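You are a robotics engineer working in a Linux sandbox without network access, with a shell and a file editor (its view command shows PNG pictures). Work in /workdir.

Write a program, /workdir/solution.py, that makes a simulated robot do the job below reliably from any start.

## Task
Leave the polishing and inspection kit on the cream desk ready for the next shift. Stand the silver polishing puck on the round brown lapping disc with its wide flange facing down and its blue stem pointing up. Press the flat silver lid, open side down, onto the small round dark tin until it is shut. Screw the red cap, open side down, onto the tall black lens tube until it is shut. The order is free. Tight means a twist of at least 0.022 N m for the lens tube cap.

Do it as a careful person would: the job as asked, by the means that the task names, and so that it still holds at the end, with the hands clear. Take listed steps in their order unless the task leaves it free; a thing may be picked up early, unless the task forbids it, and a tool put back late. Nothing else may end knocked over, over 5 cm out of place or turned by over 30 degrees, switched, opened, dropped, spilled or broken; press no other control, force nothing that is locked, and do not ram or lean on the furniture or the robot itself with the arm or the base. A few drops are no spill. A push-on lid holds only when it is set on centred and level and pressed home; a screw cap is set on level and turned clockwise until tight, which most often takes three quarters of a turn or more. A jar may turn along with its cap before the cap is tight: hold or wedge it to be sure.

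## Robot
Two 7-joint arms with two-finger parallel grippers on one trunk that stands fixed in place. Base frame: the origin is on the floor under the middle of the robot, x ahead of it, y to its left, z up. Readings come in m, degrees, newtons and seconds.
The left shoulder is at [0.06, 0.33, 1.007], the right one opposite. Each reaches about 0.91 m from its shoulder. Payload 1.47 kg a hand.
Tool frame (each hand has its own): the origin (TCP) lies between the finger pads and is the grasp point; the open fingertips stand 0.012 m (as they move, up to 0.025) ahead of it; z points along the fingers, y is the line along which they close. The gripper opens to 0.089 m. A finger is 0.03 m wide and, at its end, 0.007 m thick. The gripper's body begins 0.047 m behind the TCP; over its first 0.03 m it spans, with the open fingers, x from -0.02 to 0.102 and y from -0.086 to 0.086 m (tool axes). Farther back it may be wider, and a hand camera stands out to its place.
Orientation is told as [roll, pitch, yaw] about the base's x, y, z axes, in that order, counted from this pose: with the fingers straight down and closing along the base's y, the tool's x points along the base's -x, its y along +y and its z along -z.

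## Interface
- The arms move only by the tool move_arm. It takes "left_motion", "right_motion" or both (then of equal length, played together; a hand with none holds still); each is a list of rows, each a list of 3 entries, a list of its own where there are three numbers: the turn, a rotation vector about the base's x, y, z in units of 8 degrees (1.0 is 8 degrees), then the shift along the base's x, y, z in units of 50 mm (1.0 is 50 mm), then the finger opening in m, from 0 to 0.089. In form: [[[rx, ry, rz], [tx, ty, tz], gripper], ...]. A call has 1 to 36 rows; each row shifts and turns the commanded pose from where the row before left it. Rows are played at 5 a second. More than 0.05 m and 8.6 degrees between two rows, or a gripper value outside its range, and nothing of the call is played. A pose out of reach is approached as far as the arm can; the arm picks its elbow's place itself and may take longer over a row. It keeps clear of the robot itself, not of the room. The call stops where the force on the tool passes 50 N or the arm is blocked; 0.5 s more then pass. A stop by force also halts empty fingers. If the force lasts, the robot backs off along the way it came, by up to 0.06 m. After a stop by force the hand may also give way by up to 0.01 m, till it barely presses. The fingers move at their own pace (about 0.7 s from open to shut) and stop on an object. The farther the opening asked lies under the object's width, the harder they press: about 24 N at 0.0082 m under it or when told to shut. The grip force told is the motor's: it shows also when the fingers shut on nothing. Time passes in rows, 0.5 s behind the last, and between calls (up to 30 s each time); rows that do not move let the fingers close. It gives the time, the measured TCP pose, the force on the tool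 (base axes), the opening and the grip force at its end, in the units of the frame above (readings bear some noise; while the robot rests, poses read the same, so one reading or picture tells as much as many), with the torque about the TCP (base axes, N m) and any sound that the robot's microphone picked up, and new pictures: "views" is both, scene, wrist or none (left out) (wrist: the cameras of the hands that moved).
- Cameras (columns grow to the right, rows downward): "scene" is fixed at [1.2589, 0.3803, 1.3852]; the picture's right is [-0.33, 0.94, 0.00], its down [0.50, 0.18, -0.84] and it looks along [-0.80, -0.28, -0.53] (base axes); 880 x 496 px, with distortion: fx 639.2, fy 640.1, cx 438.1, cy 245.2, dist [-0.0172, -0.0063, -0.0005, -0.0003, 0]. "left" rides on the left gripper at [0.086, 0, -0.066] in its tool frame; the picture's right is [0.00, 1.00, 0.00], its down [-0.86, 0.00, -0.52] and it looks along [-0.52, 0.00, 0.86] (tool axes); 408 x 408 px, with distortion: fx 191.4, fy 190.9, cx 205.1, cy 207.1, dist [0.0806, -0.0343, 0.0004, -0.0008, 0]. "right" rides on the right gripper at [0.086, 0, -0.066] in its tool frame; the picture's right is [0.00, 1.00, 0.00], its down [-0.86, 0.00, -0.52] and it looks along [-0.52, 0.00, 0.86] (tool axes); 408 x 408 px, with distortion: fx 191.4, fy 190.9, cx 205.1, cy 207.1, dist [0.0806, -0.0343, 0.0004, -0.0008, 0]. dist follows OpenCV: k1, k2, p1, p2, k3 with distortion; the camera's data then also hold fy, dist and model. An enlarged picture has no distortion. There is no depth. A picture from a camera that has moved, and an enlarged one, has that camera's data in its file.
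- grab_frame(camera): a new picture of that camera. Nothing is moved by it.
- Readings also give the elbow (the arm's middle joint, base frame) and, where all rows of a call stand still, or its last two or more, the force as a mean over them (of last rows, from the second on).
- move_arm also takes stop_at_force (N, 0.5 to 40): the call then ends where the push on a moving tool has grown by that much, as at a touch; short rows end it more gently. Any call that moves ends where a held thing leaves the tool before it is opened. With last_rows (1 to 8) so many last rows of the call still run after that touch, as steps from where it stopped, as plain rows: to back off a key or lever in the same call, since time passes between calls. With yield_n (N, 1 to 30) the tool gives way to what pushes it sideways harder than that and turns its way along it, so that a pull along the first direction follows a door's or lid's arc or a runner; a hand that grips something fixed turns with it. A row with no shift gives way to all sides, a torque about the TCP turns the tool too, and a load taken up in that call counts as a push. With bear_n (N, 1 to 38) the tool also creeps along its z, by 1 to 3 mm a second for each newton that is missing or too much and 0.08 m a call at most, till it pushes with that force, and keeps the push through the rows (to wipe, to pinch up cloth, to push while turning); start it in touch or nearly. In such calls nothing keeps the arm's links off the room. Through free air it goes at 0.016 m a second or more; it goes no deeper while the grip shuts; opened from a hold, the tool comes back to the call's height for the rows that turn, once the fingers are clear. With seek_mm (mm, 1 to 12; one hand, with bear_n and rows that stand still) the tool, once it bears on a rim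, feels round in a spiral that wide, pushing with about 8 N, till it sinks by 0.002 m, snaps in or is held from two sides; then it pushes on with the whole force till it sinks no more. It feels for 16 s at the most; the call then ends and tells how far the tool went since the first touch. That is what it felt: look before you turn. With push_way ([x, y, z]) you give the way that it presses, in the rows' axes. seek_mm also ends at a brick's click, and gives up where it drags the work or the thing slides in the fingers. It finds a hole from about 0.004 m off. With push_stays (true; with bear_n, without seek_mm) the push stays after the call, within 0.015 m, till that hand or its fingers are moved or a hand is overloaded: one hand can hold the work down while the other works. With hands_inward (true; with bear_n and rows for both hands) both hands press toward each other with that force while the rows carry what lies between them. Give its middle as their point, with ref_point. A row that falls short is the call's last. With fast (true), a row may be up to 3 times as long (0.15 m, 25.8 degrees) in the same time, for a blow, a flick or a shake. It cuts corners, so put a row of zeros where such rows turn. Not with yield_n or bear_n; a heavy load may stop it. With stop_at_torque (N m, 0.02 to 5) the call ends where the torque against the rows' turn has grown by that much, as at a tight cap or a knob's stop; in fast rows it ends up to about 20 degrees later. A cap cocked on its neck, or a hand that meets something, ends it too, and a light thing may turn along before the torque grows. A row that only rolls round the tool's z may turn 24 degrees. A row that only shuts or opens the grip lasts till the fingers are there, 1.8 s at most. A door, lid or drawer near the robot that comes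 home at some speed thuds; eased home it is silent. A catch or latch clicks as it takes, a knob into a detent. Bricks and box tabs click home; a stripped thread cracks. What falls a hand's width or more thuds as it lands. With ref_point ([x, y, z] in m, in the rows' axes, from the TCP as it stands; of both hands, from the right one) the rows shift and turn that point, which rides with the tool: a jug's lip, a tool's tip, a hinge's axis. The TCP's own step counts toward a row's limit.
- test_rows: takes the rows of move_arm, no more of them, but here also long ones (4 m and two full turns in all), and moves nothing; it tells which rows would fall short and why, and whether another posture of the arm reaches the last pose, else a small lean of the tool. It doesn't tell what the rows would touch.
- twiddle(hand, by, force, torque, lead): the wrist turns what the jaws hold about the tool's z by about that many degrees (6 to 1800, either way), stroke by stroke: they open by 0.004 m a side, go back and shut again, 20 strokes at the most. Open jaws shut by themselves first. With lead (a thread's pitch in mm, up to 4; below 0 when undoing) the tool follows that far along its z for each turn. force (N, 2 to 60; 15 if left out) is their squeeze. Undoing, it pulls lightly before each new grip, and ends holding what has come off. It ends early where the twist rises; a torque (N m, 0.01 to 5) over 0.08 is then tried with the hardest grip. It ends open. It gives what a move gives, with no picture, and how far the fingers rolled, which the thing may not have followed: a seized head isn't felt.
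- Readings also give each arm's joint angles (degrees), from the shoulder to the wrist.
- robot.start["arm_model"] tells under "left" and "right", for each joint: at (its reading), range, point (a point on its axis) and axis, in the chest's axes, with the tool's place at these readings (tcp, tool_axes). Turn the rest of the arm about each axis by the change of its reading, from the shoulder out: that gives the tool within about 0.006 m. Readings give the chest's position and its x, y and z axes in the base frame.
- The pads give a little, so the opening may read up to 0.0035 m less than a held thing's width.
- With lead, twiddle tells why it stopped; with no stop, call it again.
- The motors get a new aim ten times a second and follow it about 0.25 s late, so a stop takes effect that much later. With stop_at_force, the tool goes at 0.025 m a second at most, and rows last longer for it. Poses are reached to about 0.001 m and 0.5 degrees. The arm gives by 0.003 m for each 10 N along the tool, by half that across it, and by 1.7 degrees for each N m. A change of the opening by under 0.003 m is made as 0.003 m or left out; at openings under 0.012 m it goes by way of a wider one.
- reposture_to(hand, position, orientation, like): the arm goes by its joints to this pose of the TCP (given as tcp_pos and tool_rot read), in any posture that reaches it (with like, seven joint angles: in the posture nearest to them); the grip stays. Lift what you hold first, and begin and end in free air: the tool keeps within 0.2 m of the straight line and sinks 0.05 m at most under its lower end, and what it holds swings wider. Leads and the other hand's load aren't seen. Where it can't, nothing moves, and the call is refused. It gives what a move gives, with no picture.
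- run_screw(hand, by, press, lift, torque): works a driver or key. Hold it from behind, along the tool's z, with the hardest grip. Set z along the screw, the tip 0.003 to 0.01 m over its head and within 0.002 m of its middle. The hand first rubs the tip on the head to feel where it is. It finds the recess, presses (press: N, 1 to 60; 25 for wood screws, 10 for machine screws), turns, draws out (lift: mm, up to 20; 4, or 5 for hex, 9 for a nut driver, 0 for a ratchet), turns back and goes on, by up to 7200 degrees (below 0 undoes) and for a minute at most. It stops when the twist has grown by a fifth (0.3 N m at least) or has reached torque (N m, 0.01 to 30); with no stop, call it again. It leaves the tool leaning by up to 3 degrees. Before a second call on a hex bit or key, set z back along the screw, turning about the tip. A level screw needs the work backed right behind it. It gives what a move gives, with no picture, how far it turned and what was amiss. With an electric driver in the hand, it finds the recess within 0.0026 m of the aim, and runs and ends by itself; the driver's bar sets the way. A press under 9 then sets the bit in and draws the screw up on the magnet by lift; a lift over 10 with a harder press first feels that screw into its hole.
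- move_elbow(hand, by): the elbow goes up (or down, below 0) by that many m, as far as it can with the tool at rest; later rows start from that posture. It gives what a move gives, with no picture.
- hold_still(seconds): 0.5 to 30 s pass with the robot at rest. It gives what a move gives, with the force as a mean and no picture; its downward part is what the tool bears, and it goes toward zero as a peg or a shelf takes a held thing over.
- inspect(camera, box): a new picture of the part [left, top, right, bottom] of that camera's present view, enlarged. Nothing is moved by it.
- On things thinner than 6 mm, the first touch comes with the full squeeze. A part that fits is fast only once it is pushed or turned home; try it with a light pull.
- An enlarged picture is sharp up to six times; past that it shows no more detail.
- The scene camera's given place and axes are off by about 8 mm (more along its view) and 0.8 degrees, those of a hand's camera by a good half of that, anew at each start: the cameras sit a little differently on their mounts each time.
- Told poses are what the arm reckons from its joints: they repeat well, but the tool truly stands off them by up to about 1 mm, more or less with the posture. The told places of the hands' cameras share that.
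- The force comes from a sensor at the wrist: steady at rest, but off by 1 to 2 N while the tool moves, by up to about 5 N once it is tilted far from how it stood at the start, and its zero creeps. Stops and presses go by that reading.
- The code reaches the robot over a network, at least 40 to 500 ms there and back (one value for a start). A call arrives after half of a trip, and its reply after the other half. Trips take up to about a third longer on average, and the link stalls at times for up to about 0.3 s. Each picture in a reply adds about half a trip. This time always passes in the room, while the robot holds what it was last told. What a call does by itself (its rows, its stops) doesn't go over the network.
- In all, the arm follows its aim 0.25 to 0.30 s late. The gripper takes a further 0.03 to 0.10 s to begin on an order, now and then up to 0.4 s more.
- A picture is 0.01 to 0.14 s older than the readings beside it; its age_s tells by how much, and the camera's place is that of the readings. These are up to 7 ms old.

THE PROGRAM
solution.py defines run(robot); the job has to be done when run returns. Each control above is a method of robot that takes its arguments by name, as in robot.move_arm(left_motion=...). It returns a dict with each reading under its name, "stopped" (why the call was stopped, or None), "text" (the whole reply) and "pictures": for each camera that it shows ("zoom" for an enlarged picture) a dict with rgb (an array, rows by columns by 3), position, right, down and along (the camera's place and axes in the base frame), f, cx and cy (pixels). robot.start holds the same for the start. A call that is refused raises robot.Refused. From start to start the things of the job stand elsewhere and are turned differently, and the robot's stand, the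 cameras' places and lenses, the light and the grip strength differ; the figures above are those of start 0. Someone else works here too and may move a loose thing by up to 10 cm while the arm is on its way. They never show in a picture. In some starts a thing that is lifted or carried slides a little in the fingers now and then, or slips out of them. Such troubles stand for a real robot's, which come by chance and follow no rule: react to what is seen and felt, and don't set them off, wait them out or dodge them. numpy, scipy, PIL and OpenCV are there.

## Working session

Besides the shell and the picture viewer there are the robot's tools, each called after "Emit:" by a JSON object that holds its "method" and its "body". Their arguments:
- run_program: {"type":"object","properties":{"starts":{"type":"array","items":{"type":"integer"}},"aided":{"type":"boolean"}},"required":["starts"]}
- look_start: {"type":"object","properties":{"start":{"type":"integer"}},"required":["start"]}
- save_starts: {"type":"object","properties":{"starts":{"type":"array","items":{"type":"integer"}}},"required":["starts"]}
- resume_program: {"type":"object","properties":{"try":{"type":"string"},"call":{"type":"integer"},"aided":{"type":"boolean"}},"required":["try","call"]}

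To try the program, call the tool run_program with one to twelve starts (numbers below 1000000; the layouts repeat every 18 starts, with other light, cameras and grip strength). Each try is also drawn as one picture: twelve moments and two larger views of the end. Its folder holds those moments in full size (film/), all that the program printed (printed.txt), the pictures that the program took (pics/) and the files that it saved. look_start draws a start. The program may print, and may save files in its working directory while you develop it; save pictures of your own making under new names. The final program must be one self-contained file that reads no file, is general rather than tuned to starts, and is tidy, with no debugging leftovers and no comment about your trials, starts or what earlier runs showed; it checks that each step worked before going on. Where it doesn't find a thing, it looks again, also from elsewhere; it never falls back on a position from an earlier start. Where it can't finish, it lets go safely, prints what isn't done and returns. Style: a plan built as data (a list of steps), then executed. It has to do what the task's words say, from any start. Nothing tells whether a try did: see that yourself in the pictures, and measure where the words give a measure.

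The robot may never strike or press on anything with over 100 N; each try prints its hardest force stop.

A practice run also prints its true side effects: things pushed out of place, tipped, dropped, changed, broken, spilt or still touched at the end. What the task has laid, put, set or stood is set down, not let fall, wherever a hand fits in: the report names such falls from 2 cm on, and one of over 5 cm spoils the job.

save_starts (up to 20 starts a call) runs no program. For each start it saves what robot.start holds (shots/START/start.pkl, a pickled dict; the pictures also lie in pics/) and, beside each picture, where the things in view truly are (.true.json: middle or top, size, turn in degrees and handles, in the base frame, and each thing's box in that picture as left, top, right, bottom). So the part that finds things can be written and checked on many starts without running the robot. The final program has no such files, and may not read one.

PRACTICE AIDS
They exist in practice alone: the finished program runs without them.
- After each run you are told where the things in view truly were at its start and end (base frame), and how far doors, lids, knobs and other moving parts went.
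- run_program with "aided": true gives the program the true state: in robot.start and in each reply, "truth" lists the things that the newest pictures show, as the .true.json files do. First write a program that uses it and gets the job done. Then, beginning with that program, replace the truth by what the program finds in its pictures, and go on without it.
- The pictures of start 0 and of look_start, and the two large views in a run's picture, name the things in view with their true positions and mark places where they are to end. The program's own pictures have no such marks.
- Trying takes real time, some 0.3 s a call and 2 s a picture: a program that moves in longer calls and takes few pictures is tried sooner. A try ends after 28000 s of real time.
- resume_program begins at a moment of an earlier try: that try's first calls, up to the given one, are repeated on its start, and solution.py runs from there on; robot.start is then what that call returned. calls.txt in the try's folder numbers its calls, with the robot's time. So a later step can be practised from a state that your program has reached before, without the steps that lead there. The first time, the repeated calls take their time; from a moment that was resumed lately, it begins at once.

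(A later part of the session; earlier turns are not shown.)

```bash
cd /workdir && cat src/30_fit.py src/40_hand.py
```

```text
# ------------------------------------------------------------------------- measuring a thing

@dataclass
class Sighting:
    """A thing in a view: its axis' ends, its lean toward x and y (radians), and how well it fits."""
    view: View
    foot: np.ndarray
    top: np.ndarray
    lean: np.ndarray
    support: float


def place_on(points, state):
    """Points of a thing's own frame in the base frame; the state is the foot and the lean."""
    return state[:3] + points @ Rotation.from_rotvec([-state[4], state[3], 0]).as_matrix().T


def visible_edges(shape, state, eye):
    """Points on the edges of a shape that show from the eye, and the edges' directions there."""
    eye = Rotation.from_rotvec([-state[4], state[3], 0]).apply(eye - state[:3], inverse=True)
    points, tangents = [], []
    for radius, height in shape.rings:
        angles = np.linspace(0, 2 * np.pi, int(np.clip(radius / 0.0002, 40, 120)), endpoint=False)
        points.append(np.c_[radius * np.cos(angles), radius * np.sin(angles), 0 * angles + height])
        tangents.append(np.c_[-np.sin(angles), np.cos(angles), 0 * angles])
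    aside = np.linalg.norm(eye[:2])
    for (radius, foot, top), side in itertools.product(shape.solids, (1, -1)):
        if aside > 1.2 * radius:
            angle = np.arctan2(eye[1], eye[0]) + side * np.arccos(radius / aside)
            step = 0.0015 * np.linalg.norm(eye - top * UP) / aside
            heights = np.arange(foot + step, top - step, step)
            points.append([radius * np.cos(angle), radius * np.sin(angle), 0] + heights[:, None] * UP)
            tangents.append(np.tile(UP, (len(heights), 1)))
    points, tangents = np.vstack(points), np.vstack(tangents)
    rays, shown = eye - points, np.ones(len(points), bool)
    for radius, foot, top in shape.solids:
        enter, leave = (np.maximum((z - points[:, 2]) / rays[:, 2], 0) for z in (foot, top))
        nearest = np.clip(-(points * rays)[:, :2].sum(1) / (rays[:, :2] ** 2).sum(1), enter, leave)
        passes = np.linalg.norm((points + nearest[:, None] * rays)[:, :2], axis=1)
        leaves = np.linalg.norm((points + leave[:, None] * rays)[:, :2], axis=1)
        shown &= (leave <= 0) | (passes > radius - 1e-6) | ((leaves < shape.mouth) & (enter <= 0))
    return points[shown], tangents[shown]


def fit_shape(view, shape, guess, reach, z_spread, lean_spread=0.003):
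    """Lays a shape's edges over a picture, searching within `reach` of the guessed foot."""
    state = np.append(guess, [0, 0])
    per_mm = view.K[0, 0] / ((guess + shape.height * UP - view.origin) @ view.R[2]) / 1000
    free = view.free.astype(np.float32)

    def outline():
        points, tangents = visible_edges(shape, state, view.origin)
        pixels = view.project(place_on(points, state))
        along = view.project(place_on(points + 1e-4 * tangents, state)) - pixels
        return points, pixels, along[:, ::-1] * [1, -1] / np.linalg.norm(along, axis=1, keepdims=True)

    def contrast(slopes, spots, normals):
        """The step in colour across the edges at these spots, and whether the spots are in sight."""
        spots = spots.astype(np.float32)
        dx, dy, seen = (cv2.remap(image, spots, None, cv2.INTER_LINEAR) for image in (*slopes, free))
        step = np.linalg.norm(dx * normals[:, None, :1] + dy * normals[:, None, 1:], axis=2)
        return step * (seen == 1), seen == 1

    for blur, span, depths in ((1.0, reach * 1000, 5), (0.3, 2.0, 17)):
        slopes = view.slopes(blur * per_mm)
        points, _, normals = outline()
        grid = np.arange(-int(span / blur), int(span / blur) + 1) * blur * per_mm
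        shifts = np.array(list(itertools.product(grid, grid)))
        spots = place_on(points, state)
        middle, trials = spots.mean(0), []
        for z in middle[2] - state[2] + guess[2] + np.linspace(-2.5, 2.5, depths) * z_spread:
            moved = view.on_plane(view.project(middle)[None], z)[0] - middle
            step, _ = contrast(slopes, view.project(spots + moved)[:, None] + shifts, normals)
            merit = (step / (step + 0.25)).sum(0)
            trials.append((merit.max(), z, merit.argmax()))
        _, z, best = max(trials)
        state[:3] += view.on_plane(view.project(middle)[None] + shifts[best], z)[0] - middle
    slopes = view.slopes(0.17 * per_mm)
    for span in (1.5, 1.2, 0.9, 0.7, 0.6, 0.6):
        points, pixels, normals = outline()
        offsets = np.linspace(-1, 1, 31) * max(span * per_mm, 1.5)
        step, seen = contrast(slopes, pixels[:, None] + offsets[:, None] * normals[:, None], normals)
        peaks = (step > np.roll(step, 1, 1)) & (step >= np.roll(step, -1, 1)) & seen.all(1, keepdims=True)
        merit = np.where(peaks, np.sqrt(step), 0) * np.hanning(len(offsets)) ** 0.5
        best = merit.argmax(1)
        strength = np.where(merit.max(1) > 0, step[np.arange(len(step)), best], 0)
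        found, weights = pixels + offsets[best, None] * normals, np.minimum(strength / 0.2, 1)

        def misfit(trial):
            miss = ((view.project(place_on(points, trial)) - found) * normals).sum(1) / per_mm
            return weights * np.arctan(miss / 0.4)

        state = least_squares(lambda s: np.r_[misfit(s), (s[2] - guess[2]) / z_spread, s[3:] / lean_spread],
                              state, x_scale=[0.001] * 3 + [0.02] * 2, method="lm").x
    shown = seen.all(1)
    support = np.sum((strength > 0.08) & (abs(misfit(state)) < 0.8 * weights)) / max(shown.sum(), 0.35 * len(shown))
    return Sighting(view, state[:3], place_on(shape.height * UP, state), state[3:], float(support))


# ------------------------------------------------------------------------------------- a hand

@dataclass
class Load:
    """What a hand holds: its name, its foot in the tool frame, and the pose it was taken at."""
    name: str
    offset: np.ndarray
    origin: np.ndarray


class Hand:
    """One arm with its readings, its motions and its camera."""

    def __init__(self, robot, name):
        self.robot, self.name, self.side = robot, name, SIDES[name]
        self.shoulder = np.array([0.06, 0.33 * self.side, 1.007])
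        self.mount = self.load = None
        self._read(robot.start)
        self.opening = min(self.gap, 0.089)
        self.lens = View(robot.start["pictures"][name], self)
        self.lens.origin, self.lens.R = (self.lens.origin - self.tcp) @ self.axes, self.lens.R @ self.axes

    def _read(self, reply):
        roll, pitch, yaw = reply[f"{self.name}_tool_rot"]
        self.tcp, self.axes = np.array(reply[f"{self.name}_tcp_pos"]), tool_axes(roll, pitch, yaw)
        bearing = self.bearing(self.tcp)
        self.pose = np.r_[self.tcp, bearing + (yaw - bearing) % 360 - 180, pitch]
        self.gap = reply[f"{self.name}_finger_gap"]
        self.force = np.array(reply[f"{self.name}_ft_force"])
        self.torque = np.array(reply[f"{self.name}_wrist_torque"])
        return reply

    def bearing(self, point):
        return np.degrees(np.arctan2(point[1] - self.shoulder[1], point[0] - self.shoulder[0]))

    def reaches(self, pose):
        """Whether the wrist is near enough to the shoulder and its last joint is within range."""
        x, y, z = (pose[:3] - self.shoulder) @ axes_of(pose)
        return np.hypot(np.hypot(x, y) - 0.076, z - 0.247) < 0.64 and abs(np.arctan2(y, x)) < 2.75

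    def drawn_in(self, pose):
        """The pose, moved toward the shoulder by as much as it takes to reach it."""
        inward = -heading_way(self.bearing(pose))
        options = [shifted(pose, back * inward) for back in np.arange(0, 0.1, 0.005)]
        return next(filter(self.reaches, options), pose)

    def ready_pose(self, bearing):
        return np.r_[self.shoulder + 0.38 * heading_way(bearing) + 0.07 * UP, bearing, 0]

    def repose(self, pose):
        """Goes to a pose near the trunk by the joints, which also puts the elbow back on top."""
        like = [-self.side * self.bearing(pose), -20, 0, 115, 0, 85, 0]
        self._read(self.robot.reposture_to(hand=self.name, position=pose[:3].tolist(),
                                           orientation=[0, pose[4], pose[3] % 360 - 180], like=like))

    def play(self, poses, **options):
        """Moves through these poses, one a row. Returns the reply of the last call."""
        places = [self.tcp] + [pose[:3] for pose in poses]
        frames = [self.axes] + [axes_of(pose) for pose in poses]
        rows = [[(Rotation.from_matrix(b @ a.T).as_rotvec(degrees=True) / 8).tolist(),
                 ((q - p) / 0.05).tolist(), self.opening]
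                for p, q, a, b in zip(places, places[1:], frames, frames[1:])]
        for first in range(0, len(rows), 36):
            reply = self._read(self.robot.move_arm(**{f"{self.name}_motion": rows[first:first + 36]}, **options))
            if reply["stopped"]:
                break
        if self.load and self.gap < GRIPS[self.load.name].width - 0.006:
            name, self.load = self.load.name, None
            raise Trouble(f"the {name} slipped out of the fingers")
        return reply

    def move(self, *goals, guarded=False):
        """Moves in straight lines through free air; guarded, it goes slowly and stops at a touch."""
        pace = 0.005 if guarded else 0.02 if self.load else 0.035
        legs = itertools.pairwise([self.pose, *goals])
        reply = self.play([pose for start, goal in legs for pose in between(start, goal, pace)],
                          **({"stop_at_force": 5} if guarded else {}))
        if reply["stopped"]:
            raise Trouble(f"the {self.name} arm was stopped: {reply['stopped']}")

    def settle(self, goal):
        """Takes out what is left of an error after a move or a push."""
        for _ in range(4):
            if np.linalg.norm(goal[:3] - self.tcp) < 0.00025 and abs(goal - self.pose)[3:].max() < 0.3:
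                break
            self.move(goal)

    def touch_down(self, early, late):
        """Sinks onto something that is expected between these two heights of the TCP."""
        if self.tcp[2] > early + 0.001:
            self.move(at_height(self.pose, early), guarded=True)
        reply = self.play(between(self.pose, at_height(self.pose, late), 0.0007), stop_at_force=3)
        if not reply["stopped"]:
            raise Trouble("nothing was felt where a touch was due")

    def grip(self, opening):
        self.opening = opening
        still = [[[0, 0, 0], [0, 0, 0], opening]] * 2
        self._read(self.robot.move_arm(**{f"{self.name}_motion": still}))

    def picture(self):
        return self.robot.grab_frame(camera=self.name)["pictures"][self.name]

    def close_up(self, name, foot, reach):
        """An enlarged view of the place where a thing is expected."""
        hull = foot + surface_points(SHAPES[name], reach)
        pixels = self.lens.project((hull - self.tcp) @ self.axes)
        size = len(self.lens.free)
        half = int(np.clip(np.ptp(pixels, axis=0).max() / 2 + 5, 34, size / 2))
        left, top = np.clip((pixels.min(0) + pixels.max(0)) / 2 - half, 0, size - 2 * half).astype(int).tolist()
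        reply = self.robot.inspect(camera=self.name, box=[left, top, left + 2 * half, top + 2 * half])
        view = View(reply["pictures"]["zoom"], self)
        if self.load and self.load.name != name:
            view.cover(self.tcp + self.axes @ self.load.offset + surface_points(SHAPES[self.load.name], 0.003))
        return view

    def measure(self, name, foot, reach=0.012, z_spread=0.002, lean_spread=0.001):
        """Measures a thing from where the hand is; it must be within `reach` of this foot."""
        for _ in range(2):
            sighting = fit_shape(self.close_up(name, foot, reach), SHAPES[name], foot, reach, z_spread, lean_spread)
            if sighting.support > SHAPES[name].support:
                return sighting
        raise Missing(name)

    def calibrate(self, name, sightings):
        """Finds how the camera sits on the hand from sightings of one thing out of several poses."""
        def misfit(unknown):
            shift, twist, top = unknown[:3], unknown[3:6], unknown[6:]
            misses = [shift / 0.005, twist / 0.6]
            for sighting in sightings:
                view = sighting.view
                seen = view.R @ (sighting.top - view.origin)
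                miss = turn(twist).T @ (view.R @ (top - view.origin) - shift) - seen
                misses.append((miss - 0.7 * seen * (miss @ seen) / (seen @ seen)) / 0.0002)
            return np.concatenate(misses)

        first = np.r_[np.zeros(6), np.mean([sighting.top for sighting in sightings], 0)]
        result = least_squares(misfit, first, loss="soft_l1", x_scale="jac")
        if np.percentile(abs(result.fun[6:]), 85) > 3:
            raise Trouble(f"the views of the {name} do not agree")
        self.mount = result.x[:6]
        return result.x[6:] - SHAPES[name].height * UP
```

```bash
cd /workdir && cat src/50_room.py && cat dev/wrap.py dev/dev.sh dev/build.sh dev/lg.sh
```

```text
# ------------------------------------------------------------------ the desk and what is on it

class Desk:
    """The height of the desk, the places of the job's things, and all else that is in the way."""

    def __init__(self):
        self.height = None
        self.places, self.doubts = {}, []
        self.clutter = np.empty((0, 3))

    def digest(self, sweeps, wanted):
        """Reads the places of the wanted things and the clutter from each hand's survey views."""
        cloud = np.vstack([edge_cloud(views) for views in sweeps])
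        self.height = self.height or commonest_level(cloud)
        tops = [TopView(views, self.height) for views in sweeps]
        self.places = {}
        for name in wanted:
            doubts = [place for doubted, place in self.doubts if doubted == name]
            score, place = max((top.find(name, doubts) for top in tops), key=lambda found: found[0])
            if score > 0.25:
                self.places[name] = place
                beside = np.linalg.norm((cloud - place)[:, :2], axis=1) - SHAPES[name].radius
                cloud = cloud[(beside > 0.012) | (cloud[:, 2] > place[2] + SHAPES[name].height + 0.03)]
        cloud = cloud[cloud[:, 2] > self.height + 0.012]
        cloud = cloud[cKDTree(cloud).query(cloud, k=6)[0][:, -1] < 0.01]
        cloud = cloud[np.argsort(-cloud[:, 2])]
        peaks = cloud[np.unique((cloud[:, :2] / 0.005).round(), axis=0, return_index=True)[1]]
        columns = (peaks - np.arange(0, 0.5, 0.012)[:, None, None] * UP).reshape(-1, 3)
        self.clutter = columns[columns[:, 2] > self.height]

    def obstacles(self, *without):
        things = [foot + surface_points(SHAPES[name]) for name, foot in self.places.items() if name not in without]
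        return np.vstack([self.clutter, *things])


def clearance(obstacles, hand, pose, gap, load=None):
    """The least distance, up to 0.04, between the obstacles and a hand with its forearm and load."""
    axes = axes_of(pose)
    local = (obstacles - pose[:3]) @ axes
    boxes = np.concatenate([finger_boxes(gap), HAND_BOXES])
    near = local[np.all((local > boxes.min((0, 1)) - 0.04) & (local < boxes.max((0, 1)) + 0.04), axis=1)]
    outside = np.maximum(np.maximum(boxes[:, None, 0] - near, near - boxes[:, None, 1]), 0)
    distances = [np.sqrt((outside ** 2).sum(2).min(initial=1))]
    wrist = pose[:3] - 0.247 * axes[:, 2]
    high = obstacles[obstacles[:, 2] > wrist[2] - 0.1]
    distances.append(line_distance(high, wrist, wrist - 0.25 * heading_way(hand.bearing(wrist))) - 0.055)
    if load:
        shape, around = SHAPES[load.name], obstacles - pose[:3] - axes @ load.offset
        beside, below = np.hypot(around[:, 0], around[:, 1]) - shape.radius, -around[:, 2]
        distances.append(np.hypot(np.maximum(beside, 0), np.maximum(below, 0)).min(initial=1))
    return min(0.04, *distances)


def line_distance(points, start, end):
    way = end - start
    shares = np.clip((points - start) @ way / (way @ way), 0, 1)
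    return np.linalg.norm(points - start - shares[:, None] * way, axis=1).min(initial=1)


def best_stance(obstacles, hand, foot, offset, tilt, gap):
    """The roomiest pose with this tilt that brings the tool's point `offset` to `foot`, and its merit."""
    best = (-np.inf, None)
    for swing in np.arange(-150, 151, 10):
        pose = pose_for(foot, offset, hand.bearing(foot) + swing, tilt)
        if hand.reaches(pose) and hand.reaches(shifted(pose, 0.03 * UP)):
            eye = pose[:3] + axes_of(pose) @ hand.lens.origin + HOVER * UP
            room = clearance(obstacles, hand, pose, gap)
            sight = min(line_distance(obstacles, foot, eye), 0.02)
            merit = np.log(min(room, 0.025) + 0.001) + 25 * sight - abs(swing) / 500 - abs(tilt) / 25
            if room > 0.002 and merit > best[0]:
                best = (merit, pose)
    return best


def route(obstacles, hand, goal, lowest):
    """Waypoints to the goal: up or down, across at the lowest clear height, and down."""
    def room(start, end):
        if np.allclose(start[[0, 1, 3, 4]], end[[0, 1, 3, 4]]):
            return 0.04
        poses = np.array([start, *between(start, end, 0.012)])
        near = obstacles[np.all((obstacles > poses[:, :3].min(0) - 0.35) & (obstacles < poses[:, :3].max(0) + 0.35), 1)]
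        return min(clearance(near, hand, pose, max(hand.gap, hand.opening), hand.load) for pose in poses)

    best = (0.004, None)
    for rise, detour in itertools.product((0, 0.02, 0.05, 0.09, 0.13), (False, True)):
        first, last = (hand.drawn_in(at_height(pose, lowest + rise)) for pose in (hand.pose, goal))
        back = [np.r_[min(pose[0], 0.47), pose[1:]] for pose in (first, last)]
        waypoints = [first, *back, last, goal] if detour else [first, last, goal]
        least = min(room(*leg) for leg in itertools.pairwise([hand.pose, *waypoints]))
        if least > MARGIN:
            return waypoints
        best = max(best, (least, waypoints), key=lambda option: option[0])
    if best[1] is None:
        raise Trouble("no clear way was found")
    return best[1]


# ======== development wrapper ========
import pickle as _pk, time as _tm, sys as _sys, traceback as _tb
_log = open("log.txt", "w")
_N = {'puck':'polishing puck','disc':'lapping disc','tin':'gel tin','lid':'gel tin lid','tube':'extra long lens tube','cap':'lens tube cap'}
_T = {}; _S = {'n': 0, 'clock': 0, 'fits': 0, 'digests': 0}
def _f(a, k=1, d=1): return '[' + ' '.join(f'{x*k:.{d}f}' for x in np.ravel(a)) + ']'
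def L(*a): print(*a, file=_log, flush=True)
_print = print
class _Robot:
    def __init__(s, r):
        s.r = r; s.start = r.start; s.Refused = r.Refused; s.note(r.start)
    def note(s, o):
        for t in o.get('truth') or []:
            old = _T.get(t['name'])
            if old and t['name'] not in ('parts box', 'tied patch cord', 'lens case') and 'centre' in t and np.linalg.norm(np.subtract(old['centre'], t['centre'])) > 0.02 and t['name'] not in (_N['lid'], _N['cap']): L('   TRUTH moved', t['name'], old['centre'], t['centre'])
            _T[t['name']] = t
    def __getattr__(s, k):
        def call(**kw):
            o = getattr(s.r, k)(**kw); _S['n'] += 1; s.note(o)
            if k in ('move_arm', 'reposture_to', 'hold_still'):
                h = kw.get('hand') or ('left' if 'left_motion' in kw else 'right')
                fr = _sys._getframe(1); names = []
                while fr and len(names) < 4:
                    if fr.f_code.co_name not in ('play', '<listcomp>', 'call', 'w'): names.append(fr.f_code.co_name)
                    fr = fr.f_back
                opt = {a: b for a, b in kw.items() if a.startswith(('stop', 'bear'))}
                L(_S['n'], f"{o['clock']:.0f}s", h[0], '<'.join(names[:3]), len(kw.get(h + '_motion', [])), *opt.values(), _f(o[h+'_tcp_pos'], 1000), _f(o[h+'_tool_rot']), 'F', _f(o[h+'_ft_force']), 'Tz', o[h+'_wrist_torque'][2], 'g', round(o[h+'_finger_gap']*1000, 1), 'j3/7', *[round(o[h+'_joint angles'][i]) for i in (2, 6)], (o['stopped'] or '')[:50], *[l[:160] for l in o['text'].split('\n') if l and not l.startswith(('left', 'right', 'chest', 'clock', 'stop', 'truth', 'pic'))])
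            return o
        return call
_fit = fit_shape
def fit_shape(view, shape, guess, *a):
    r = _fit(view, shape, guess, *a); name = [n for n in SHAPES if SHAPES[n] is shape][0]; _S['fits'] += 1
    t = _T.get(_N[name]); st = np.r_[r.foot, r.lean]
    L('   FIT', _S['fits'], name, _f(r.foot, 1000, 2), 'd', _f(r.foot - guess, 1000, 2), 'lean', _f(np.degrees(r.lean)), f'sup {r.support:.2f}', *(['true', t['centre'][:2], t['foot_top_z'][0], t['tilt']] if t else []))
    im = (np.exp(view.log) - 20).clip(0, 255); im[~view.free] = im[~view.free] * 0.7 + [0, 0, 60]; im = im.clip(0, 255).astype(np.uint8)
    for p in view.project(place_on(visible_edges(shape, st, view.origin)[0], st)): cv2.circle(im, tuple(p.round().astype(int).tolist()), 1, (0, 255, 0), -1)
    cv2.imwrite(f"fit{_S['fits']:02d}_{name}.jpg", im[..., ::-1])
    _pk.dump((dict(vars(view), log=(np.exp(view.log) - 20).round().astype(np.uint8)), name, guess, a), open(f"fit{_S['fits']:02d}.pkl", 'wb'))
    return r
_digest = Desk.digest
def _dg(s, sweeps, wanted):
    t = _tm.process_time(); _digest(s, sweeps, wanted); _S['digests'] += 1
    L('   DIGEST', f'{_tm.process_time()-t:.0f}s desk {s.height:.4f}', len(s.clutter), {n: _f(p[:2], 1000, 0) + (' e' + _f(p[:2] - _T[_N[n]]['centre'][:2], 1000, 0) if _N[n] in _T else '') for n, p in s.places.items()})
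    _pk.dump(([[dict(vars(v), log=(np.exp(v.log) - 20).round().astype(np.uint8)) for v in vs] for vs in sweeps], wanted, vars(s)), open(f"digest{_S['digests']}.pkl", 'wb'))
Desk.digest = _dg
_cal = Hand.calibrate
def _cl(s, name, sightings):
    r = _cal(s, name, sightings); L('   MOUNT', s.name, name, _f(s.mount[:3], 1000), _f(s.mount[3:], 1, 2), 'foot', _f(r, 1000, 2)); return r
Hand.calibrate = _cl
_cg = Job.choose_grip
def _c(s, step):
    t = _tm.process_time(); h, p = _cg(s, step)
    L('   GRIP', step.thing, h.name, _f(p[3:]), f'bearing {h.bearing(p):.0f} room', round(1000 * clearance(s.desk.obstacles(step.thing), h, p, GRIPS[step.thing].opening), 1), f'{_tm.process_time()-t:.1f}s'); return h, p
Job.choose_grip = _c
def print(*a, **k):
    if 'file' in k: return _print(*a, **k)
    _print(*a); L('PRINT', *a)
_run = run
def run(robot):
    t = _tm.time(); _run(_Robot(robot)); L('real', round(_tm.time() - t), 'cpu', round(_tm.process_time()))
cd /workdir; cat src/*.py > dev/sol.py; cat src/*.py dev/wrap.py > solution.py; python -c "import ast;ast.parse(open('/workdir/solution.py').read())"
cd /workdir; cat src/*.py > ${1:-dev/sol.py}
grep -v "move<sweep\|unfold\|repose<\|parts box\|patch cord\|<calibrate\|<clear" $1/log.txt | cut -c1-${4:-200} | sed -n "${2:-1},${3:-100}p"
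```

```bash
cd /workdir && cat src/60_job.py
```

```text
# ------------------------------------------------------------------------------------ the job

class Job:
    """Carries out the steps of a plan with both hands."""

    def __init__(self, robot, plan):
        self.robot, self.pending = robot, list(plan)
        self.hands = [Hand(robot, name) for name in SIDES]
        self.desk = Desk()
        self.surveyed = False

    def run(self):
        for hand in self.hands:
            self.unfold(hand)
        for _ in range(ROUNDS):
            for step in list(self.pending):
                try:
                    self.perform(step)
                    self.pending.remove(step)
                    print(f"done: {step.words}")
                except (Trouble, self.robot.Refused) as trouble:
                    print(f"trouble while trying to {step.words}: {trouble}")
                    if isinstance(trouble, Missing) and trouble.name in self.desk.places:
                        self.desk.doubts.append((trouble.name, self.desk.places[trouble.name]))
                    self.surveyed = False
                for hand in self.hands:
                    self.clear(hand)
        for step in self.pending:
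            print(f"not done: {step.words}")

    def perform(self, step):
        if not self.surveyed:
            self.survey()
        for name in (step.thing, step.onto):
            if name not in self.desk.places:
                raise Trouble(f"the {name} was not found")
        hand, pose = self.choose_grip(step)
        self.pick(hand, step.thing, pose)
        self.set_on(hand, step.onto)
        getattr(self, step.finish)(hand, step)

    # Getting about

    def unfold(self, hand):
        """Lifts a hand from wherever it starts and turns its camera outward."""
        hand.play(between(hand.pose, np.r_[min(hand.tcp[0], 0.45), hand.tcp[1], 1.12, hand.pose[3:]], 0.035))
        hand.play(between(hand.pose, np.r_[0.42, 0.36 * hand.side, 1.17, hand.pose[3:]], 0.035))
        hand.repose(hand.ready_pose(PARK * hand.side))

    def parked(self, hand):
        return np.linalg.norm(hand.ready_pose(PARK * hand.side)[:3] - hand.tcp) < 0.01

    def go(self, hand, goal):
        """Takes a hand to a pose: high above the small things if empty, as low as can be if not."""
        if self.parked(hand):
            hand.repose(hand.ready_pose(hand.bearing(goal)))
        lowest = goal[2] if hand.load else self.desk.height + TRANSIT
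        held = [hand.load.name] if hand.load else []
        hand.move(*route(self.desk.obstacles(*held), hand, goal, lowest))

    def hover(self, hand, pose):
        """Goes to this pose, or as far above it as leaves room all round."""
        obstacles = self.desk.obstacles(*([hand.load.name] if hand.load else []))
        options = [hand.drawn_in(shifted(pose, rise * UP)) for rise in np.arange(0, 0.12, 0.01)]
        self.go(hand, next((option for option in options
                            if clearance(obstacles, hand, option, hand.gap, hand.load) > MARGIN), options[-1]))

    def clear(self, hand):
        """Puts back what a hand still holds and parks it."""
        for _ in range(3):
            try:
                if hand.load:
                    self.put_back(hand)
                if not self.parked(hand):
                    self.go(hand, hand.ready_pose(hand.bearing(hand.tcp)))
                    hand.repose(hand.ready_pose(PARK * hand.side))
                return
            except (Trouble, self.robot.Refused) as trouble:
                print(f"trouble while clearing the {hand.name} hand: {trouble}")
                self.surveyed = False

    # Finding the things

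    def survey(self):
        """Sweeps both cameras over the desk; each is calibrated the first time."""
        wanted = [name for step in self.pending for name in (step.thing, step.onto)]
        sweeps = [self.sweep(hand) for hand in self.hands]
        self.desk.digest(sweeps, wanted)
        if any(hand.mount is None for hand in self.hands):
            for hand in self.hands:
                if hand.mount is None:
                    self.calibrate(hand)
            self.desk.digest([self.sweep(hand) for hand in self.hands], wanted)
        self.surveyed = True

    def sweep(self, hand):
        stations = [np.array([0.43 + 0.06 * (k % 2), hand.side * (0.02 + 0.07 * k), 1.19, 0, 48]) for k in range(8)]
        hand.opening, views = 0.0, []
        hand.repose(hand.ready_pose(hand.bearing(stations[0])))
        for station in stations:
            hand.move(station)
            views.append(View(hand.picture(), hand))
        hand.move(hand.ready_pose(PARK * hand.side))
        return views

    def calibrate(self, hand):
        """Looks at the most accessible thing from several sides to learn the camera's true mount."""
        obstacles, options = self.desk.obstacles(), []
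        for (name, foot), middle in itertools.product(self.desk.places.items(), (0, -40, 40)):
            poses = [pose_for(foot + SHAPES[name].height * UP, offset, hand.bearing(foot) + middle + swing, tilt)
                     for swing, tilt, offset in CALIBRATION_VIEWS]
            poses = [pose for pose in poses if hand.reaches(pose) and clearance(obstacles, hand, pose, 0.05) > 0.03]
            merit = len(poses) - 1.5 * (name in ("disc", "tube")) - np.linalg.norm(foot - hand.shoulder)
            options.append((merit, name, poses))
        _, name, poses = max(options, key=lambda option: option[0], default=(0, None, []))
        if len(poses) < 4:
            raise Trouble(f"the {hand.name} camera has nothing to be calibrated on")
        hand.grip(0.05)
        sightings, foot = [], self.desk.places[name]
        for pose in poses:
            self.go(hand, pose)
            sightings.append(hand.measure(name, foot, 0.028, 0.008, 0.02))
            foot = np.mean([sighting.foot for sighting in sightings], 0)
        self.desk.height = hand.calibrate(name, sightings)[2]
        self.clear(hand)

    def locate(self, hand, name):
        """Measures a thing at its known place from close by, and notes where it is."""
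        self.desk.places[name] = hand.measure(name, self.desk.places[name]).foot
        return self.desk.places[name]

    # Taking and setting down

    def choose_grip(self, step):
        """The hand and pose that take the thing so that it can also be set on its target."""
        grip, best = GRIPS[step.thing], (-np.inf, None, None)
        source, target = self.desk.places[step.thing], self.top_of(step.onto)
        at_source, at_target = self.desk.obstacles(step.thing), self.desk.obstacles(step.thing, step.onto)
        for hand, tilt in itertools.product(self.hands, grip.tilts):
            merit, pose = best_stance(at_source, hand, source, grip.offset(tilt), tilt, grip.opening)
            merit += best_stance(at_target, hand, target, grip.offset(tilt), tilt, grip.opening)[0]
            merit -= np.linalg.norm(target - hand.shoulder)
            best = max(best, (merit, hand, pose), key=lambda option: option[0])
        if best[1] is None:
            raise Trouble(f"no grip takes the {step.thing} to the {step.onto}")
        return best[1:]

    def top_of(self, name):
        return self.desk.places[name] + SHAPES[name].height * UP

    def pick(self, hand, name, pose):
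        grip, (heading, tilt) = GRIPS[name], pose[3:]
        hand.grip(grip.opening)
        self.hover(hand, shifted(pose, HOVER * UP))
        foot = self.locate(hand, name)
        pose = pose_for(foot, grip.offset(tilt), heading, tilt)
        hand.move(hand.drawn_in(at_height(pose, hand.tcp[2])))
        hand.move(shifted(pose, 0.004 * UP), guarded=True)
        if grip.feels_desk:
            touch = foot[2] + tip_ahead(hand.gap) * np.cos(np.radians(tilt)) + 0.016 * abs(np.sin(np.radians(tilt)))
            hand.touch_down(touch + 0.004, touch - 0.005)
            pose[2] += hand.tcp[2] - touch
        hand.settle(pose)
        self.close_on(hand, name, foot)

    def close_on(self, hand, name, foot):
        hand.grip(0.0)
        if abs(hand.gap - GRIPS[name].width) > 0.004:
            hand.grip(GRIPS[name].opening)
            raise Trouble(f"the fingers did not close on the {name}")
        offset = (foot - hand.tcp) @ hand.axes * [1, 0, 1]
        hand.load = Load(name, offset, hand.pose)

    def check_load(self, hand):
        """Measures how the held thing sits in the fingers. Returns the tilt that makes it level."""
        load = hand.load
        sighting = hand.measure(load.name, hand.tcp + hand.axes @ load.offset, 0.01, 0.003, 0.1)
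        load.offset = (sighting.foot - hand.tcp) @ hand.axes
        lean = np.degrees(sighting.lean @ heading_way(hand.pose[3])[:2])
        return hand.pose[4] + (lean if abs(lean) > 1.5 else 0)

    def set_on(self, hand, onto):
        """Carries the held thing to its target, aims by sight and lowers it until it touches."""
        name, tilt = hand.load.name, hand.pose[4]
        _, pose = best_stance(self.desk.obstacles(name, onto), hand, self.top_of(onto), hand.load.offset,
                              tilt, GRIPS[name].opening)
        if pose is None:
            raise Trouble(f"there is no room for the hand at the {onto}")
        heading = pose[3]
        self.hover(hand, shifted(pose, 0.015 * UP - 0.045 * heading_way(heading)))
        self.locate(hand, onto)
        tilt = self.check_load(hand)
        seat = self.top_of(onto) + GRIPS[name].seat * UP
        pose = pose_for(seat, hand.load.offset, heading, tilt)
        hand.move(hand.drawn_in(at_height(pose, hand.tcp[2])))
        hand.move(shifted(pose, 0.005 * UP), guarded=True)
        tilt = self.check_load(hand)
        pose = pose_for(seat, hand.load.offset, heading, tilt)
        hand.settle(shifted(pose, 0.004 * UP))
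        hand.touch_down(pose[2] + 0.004, pose[2] - 0.005)
        self.desk.places[name] = seat

    def release(self, hand):
        name, hand.load = hand.load.name, None
        hand.grip(GRIPS[name].opening)

    def put_back(self, hand):
        origin = hand.load.origin
        self.hover(hand, shifted(origin, 0.03 * UP))
        hand.move(at_height(origin, hand.tcp[2]))
        hand.play(between(hand.pose, shifted(origin, -0.01 * UP), 0.002), stop_at_force=3)
        self.release(hand)

    def offset_from(self, hand, step, rise):
        """Lifts the open hand and measures how far the thing stands from its target's middle."""
        hand.move(hand.drawn_in(shifted(hand.pose, rise * UP)))
        return self.locate(hand, step.thing) - self.top_of(step.onto)

    # Finishing a step

    def leave(self, hand, step):
        """Lets go of the thing and checks that it stands upright on its target."""
        self.release(hand)
        if np.linalg.norm(self.offset_from(hand, step, HOVER)) > 0.02:
            raise Trouble(f"the {step.thing} does not stand on the {step.onto}")

    def press(self, hand, step):
        """Lets go of the lid and presses its middle with the shut fingers until it snaps."""
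        gripped, load = hand.pose, hand.load
        self.release(hand)
        if np.linalg.norm(self.offset_from(hand, step, 0.02)[:2]) > 0.002:
            self.take_off(hand, load, gripped)
        hand.grip(0.0)
        heading, tilt = gripped[3:]
        tip = [-0.016 * np.sign(tilt) * (abs(tilt) > 1), 0, tip_ahead(0)]
        pose = pose_for(self.top_of(step.thing), tip, heading, tilt)
        hand.settle(shifted(pose, 0.005 * UP))
        hand.touch_down(pose[2] + 0.005, pose[2] - 0.005)
        shut = False
        for force in (24, 31, 38):
            reply = hand.play([hand.pose] * 15, bear_n=force, push_way=[0, 0, -1])
            if "snap" in reply["text"]:
                shut = True
                break
        hand.move(shifted(hand.pose, 0.04 * UP))
        hand.grip(GRIPS[step.thing].opening)
        self.locate(hand, step.thing)
        if not shut:
            self.take_off(hand, load, gripped)

    def take_off(self, hand, load, gripped):
        """Grips a thing again that did not seat on its target, so that it can be put back."""
        foot = self.desk.places[load.name]
        hand.settle(at_height(pose_for(foot, load.offset, *gripped[3:]), hand.tcp[2]))
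        hand.move(at_height(hand.pose, gripped[2]), guarded=True)
        self.close_on(hand, load.name, foot)
        hand.load.origin = load.origin
        raise Trouble(f"the {load.name} did not seat")

    def screw(self, hand, step):
        """Turns the cap clockwise in strokes, bearing down so that the desk holds the tube."""
        obstacles = self.desk.obstacles(step.thing, step.onto)
        load, tilt, first = hand.load, hand.pose[4], hand.tcp[2]
        axis = hand.tcp + hand.axes @ load.offset

        def at(heading):
            return at_height(pose_for(axis, load.offset, heading, tilt), hand.tcp[2])

        def last_free(heading, way):
            while hand.reaches(at(heading + way)) and clearance(obstacles, hand, at(heading + way), 0.05) > MARGIN:
                heading += way
            return heading

        low, high = last_free(hand.pose[3], -5), last_free(hand.pose[3], 5)
        turned = 0
        for _ in range(12):
            start = hand.pose[3]
            hand.play([hand.pose] * 8, bear_n=BEAR, push_way=[0, 0, -1])
            headings = np.linspace(start, low, int((start - low) / 8) + 2)[1:]
            poses = [at(heading) - at(start) + hand.pose for heading in headings]
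            reply = hand.play(poses, bear_n=BEAR, push_way=[0, 0, -1], stop_at_torque=0.035)
            turned += start - hand.pose[3]
            height = hand.tcp[2]
            hand.move(shifted(hand.pose, 0.0005 * BEAR * UP))
            self.release(hand)
            if reply["stopped"] or turned > 720:
                break
            hand.settle(at_height(at(hand.pose[3]), height))
            hand.move(*[at(heading) for heading in np.linspace(hand.pose[3], high, int((high - low) / 7) + 2)[1:]])
            hand.settle(at_height(at(high), height))
            self.close_on(hand, load.name, axis)
            hand.load = load
        self.offset_from(hand, step, 0.03)


def run(robot):
    Job(robot, PLAN).run()
```

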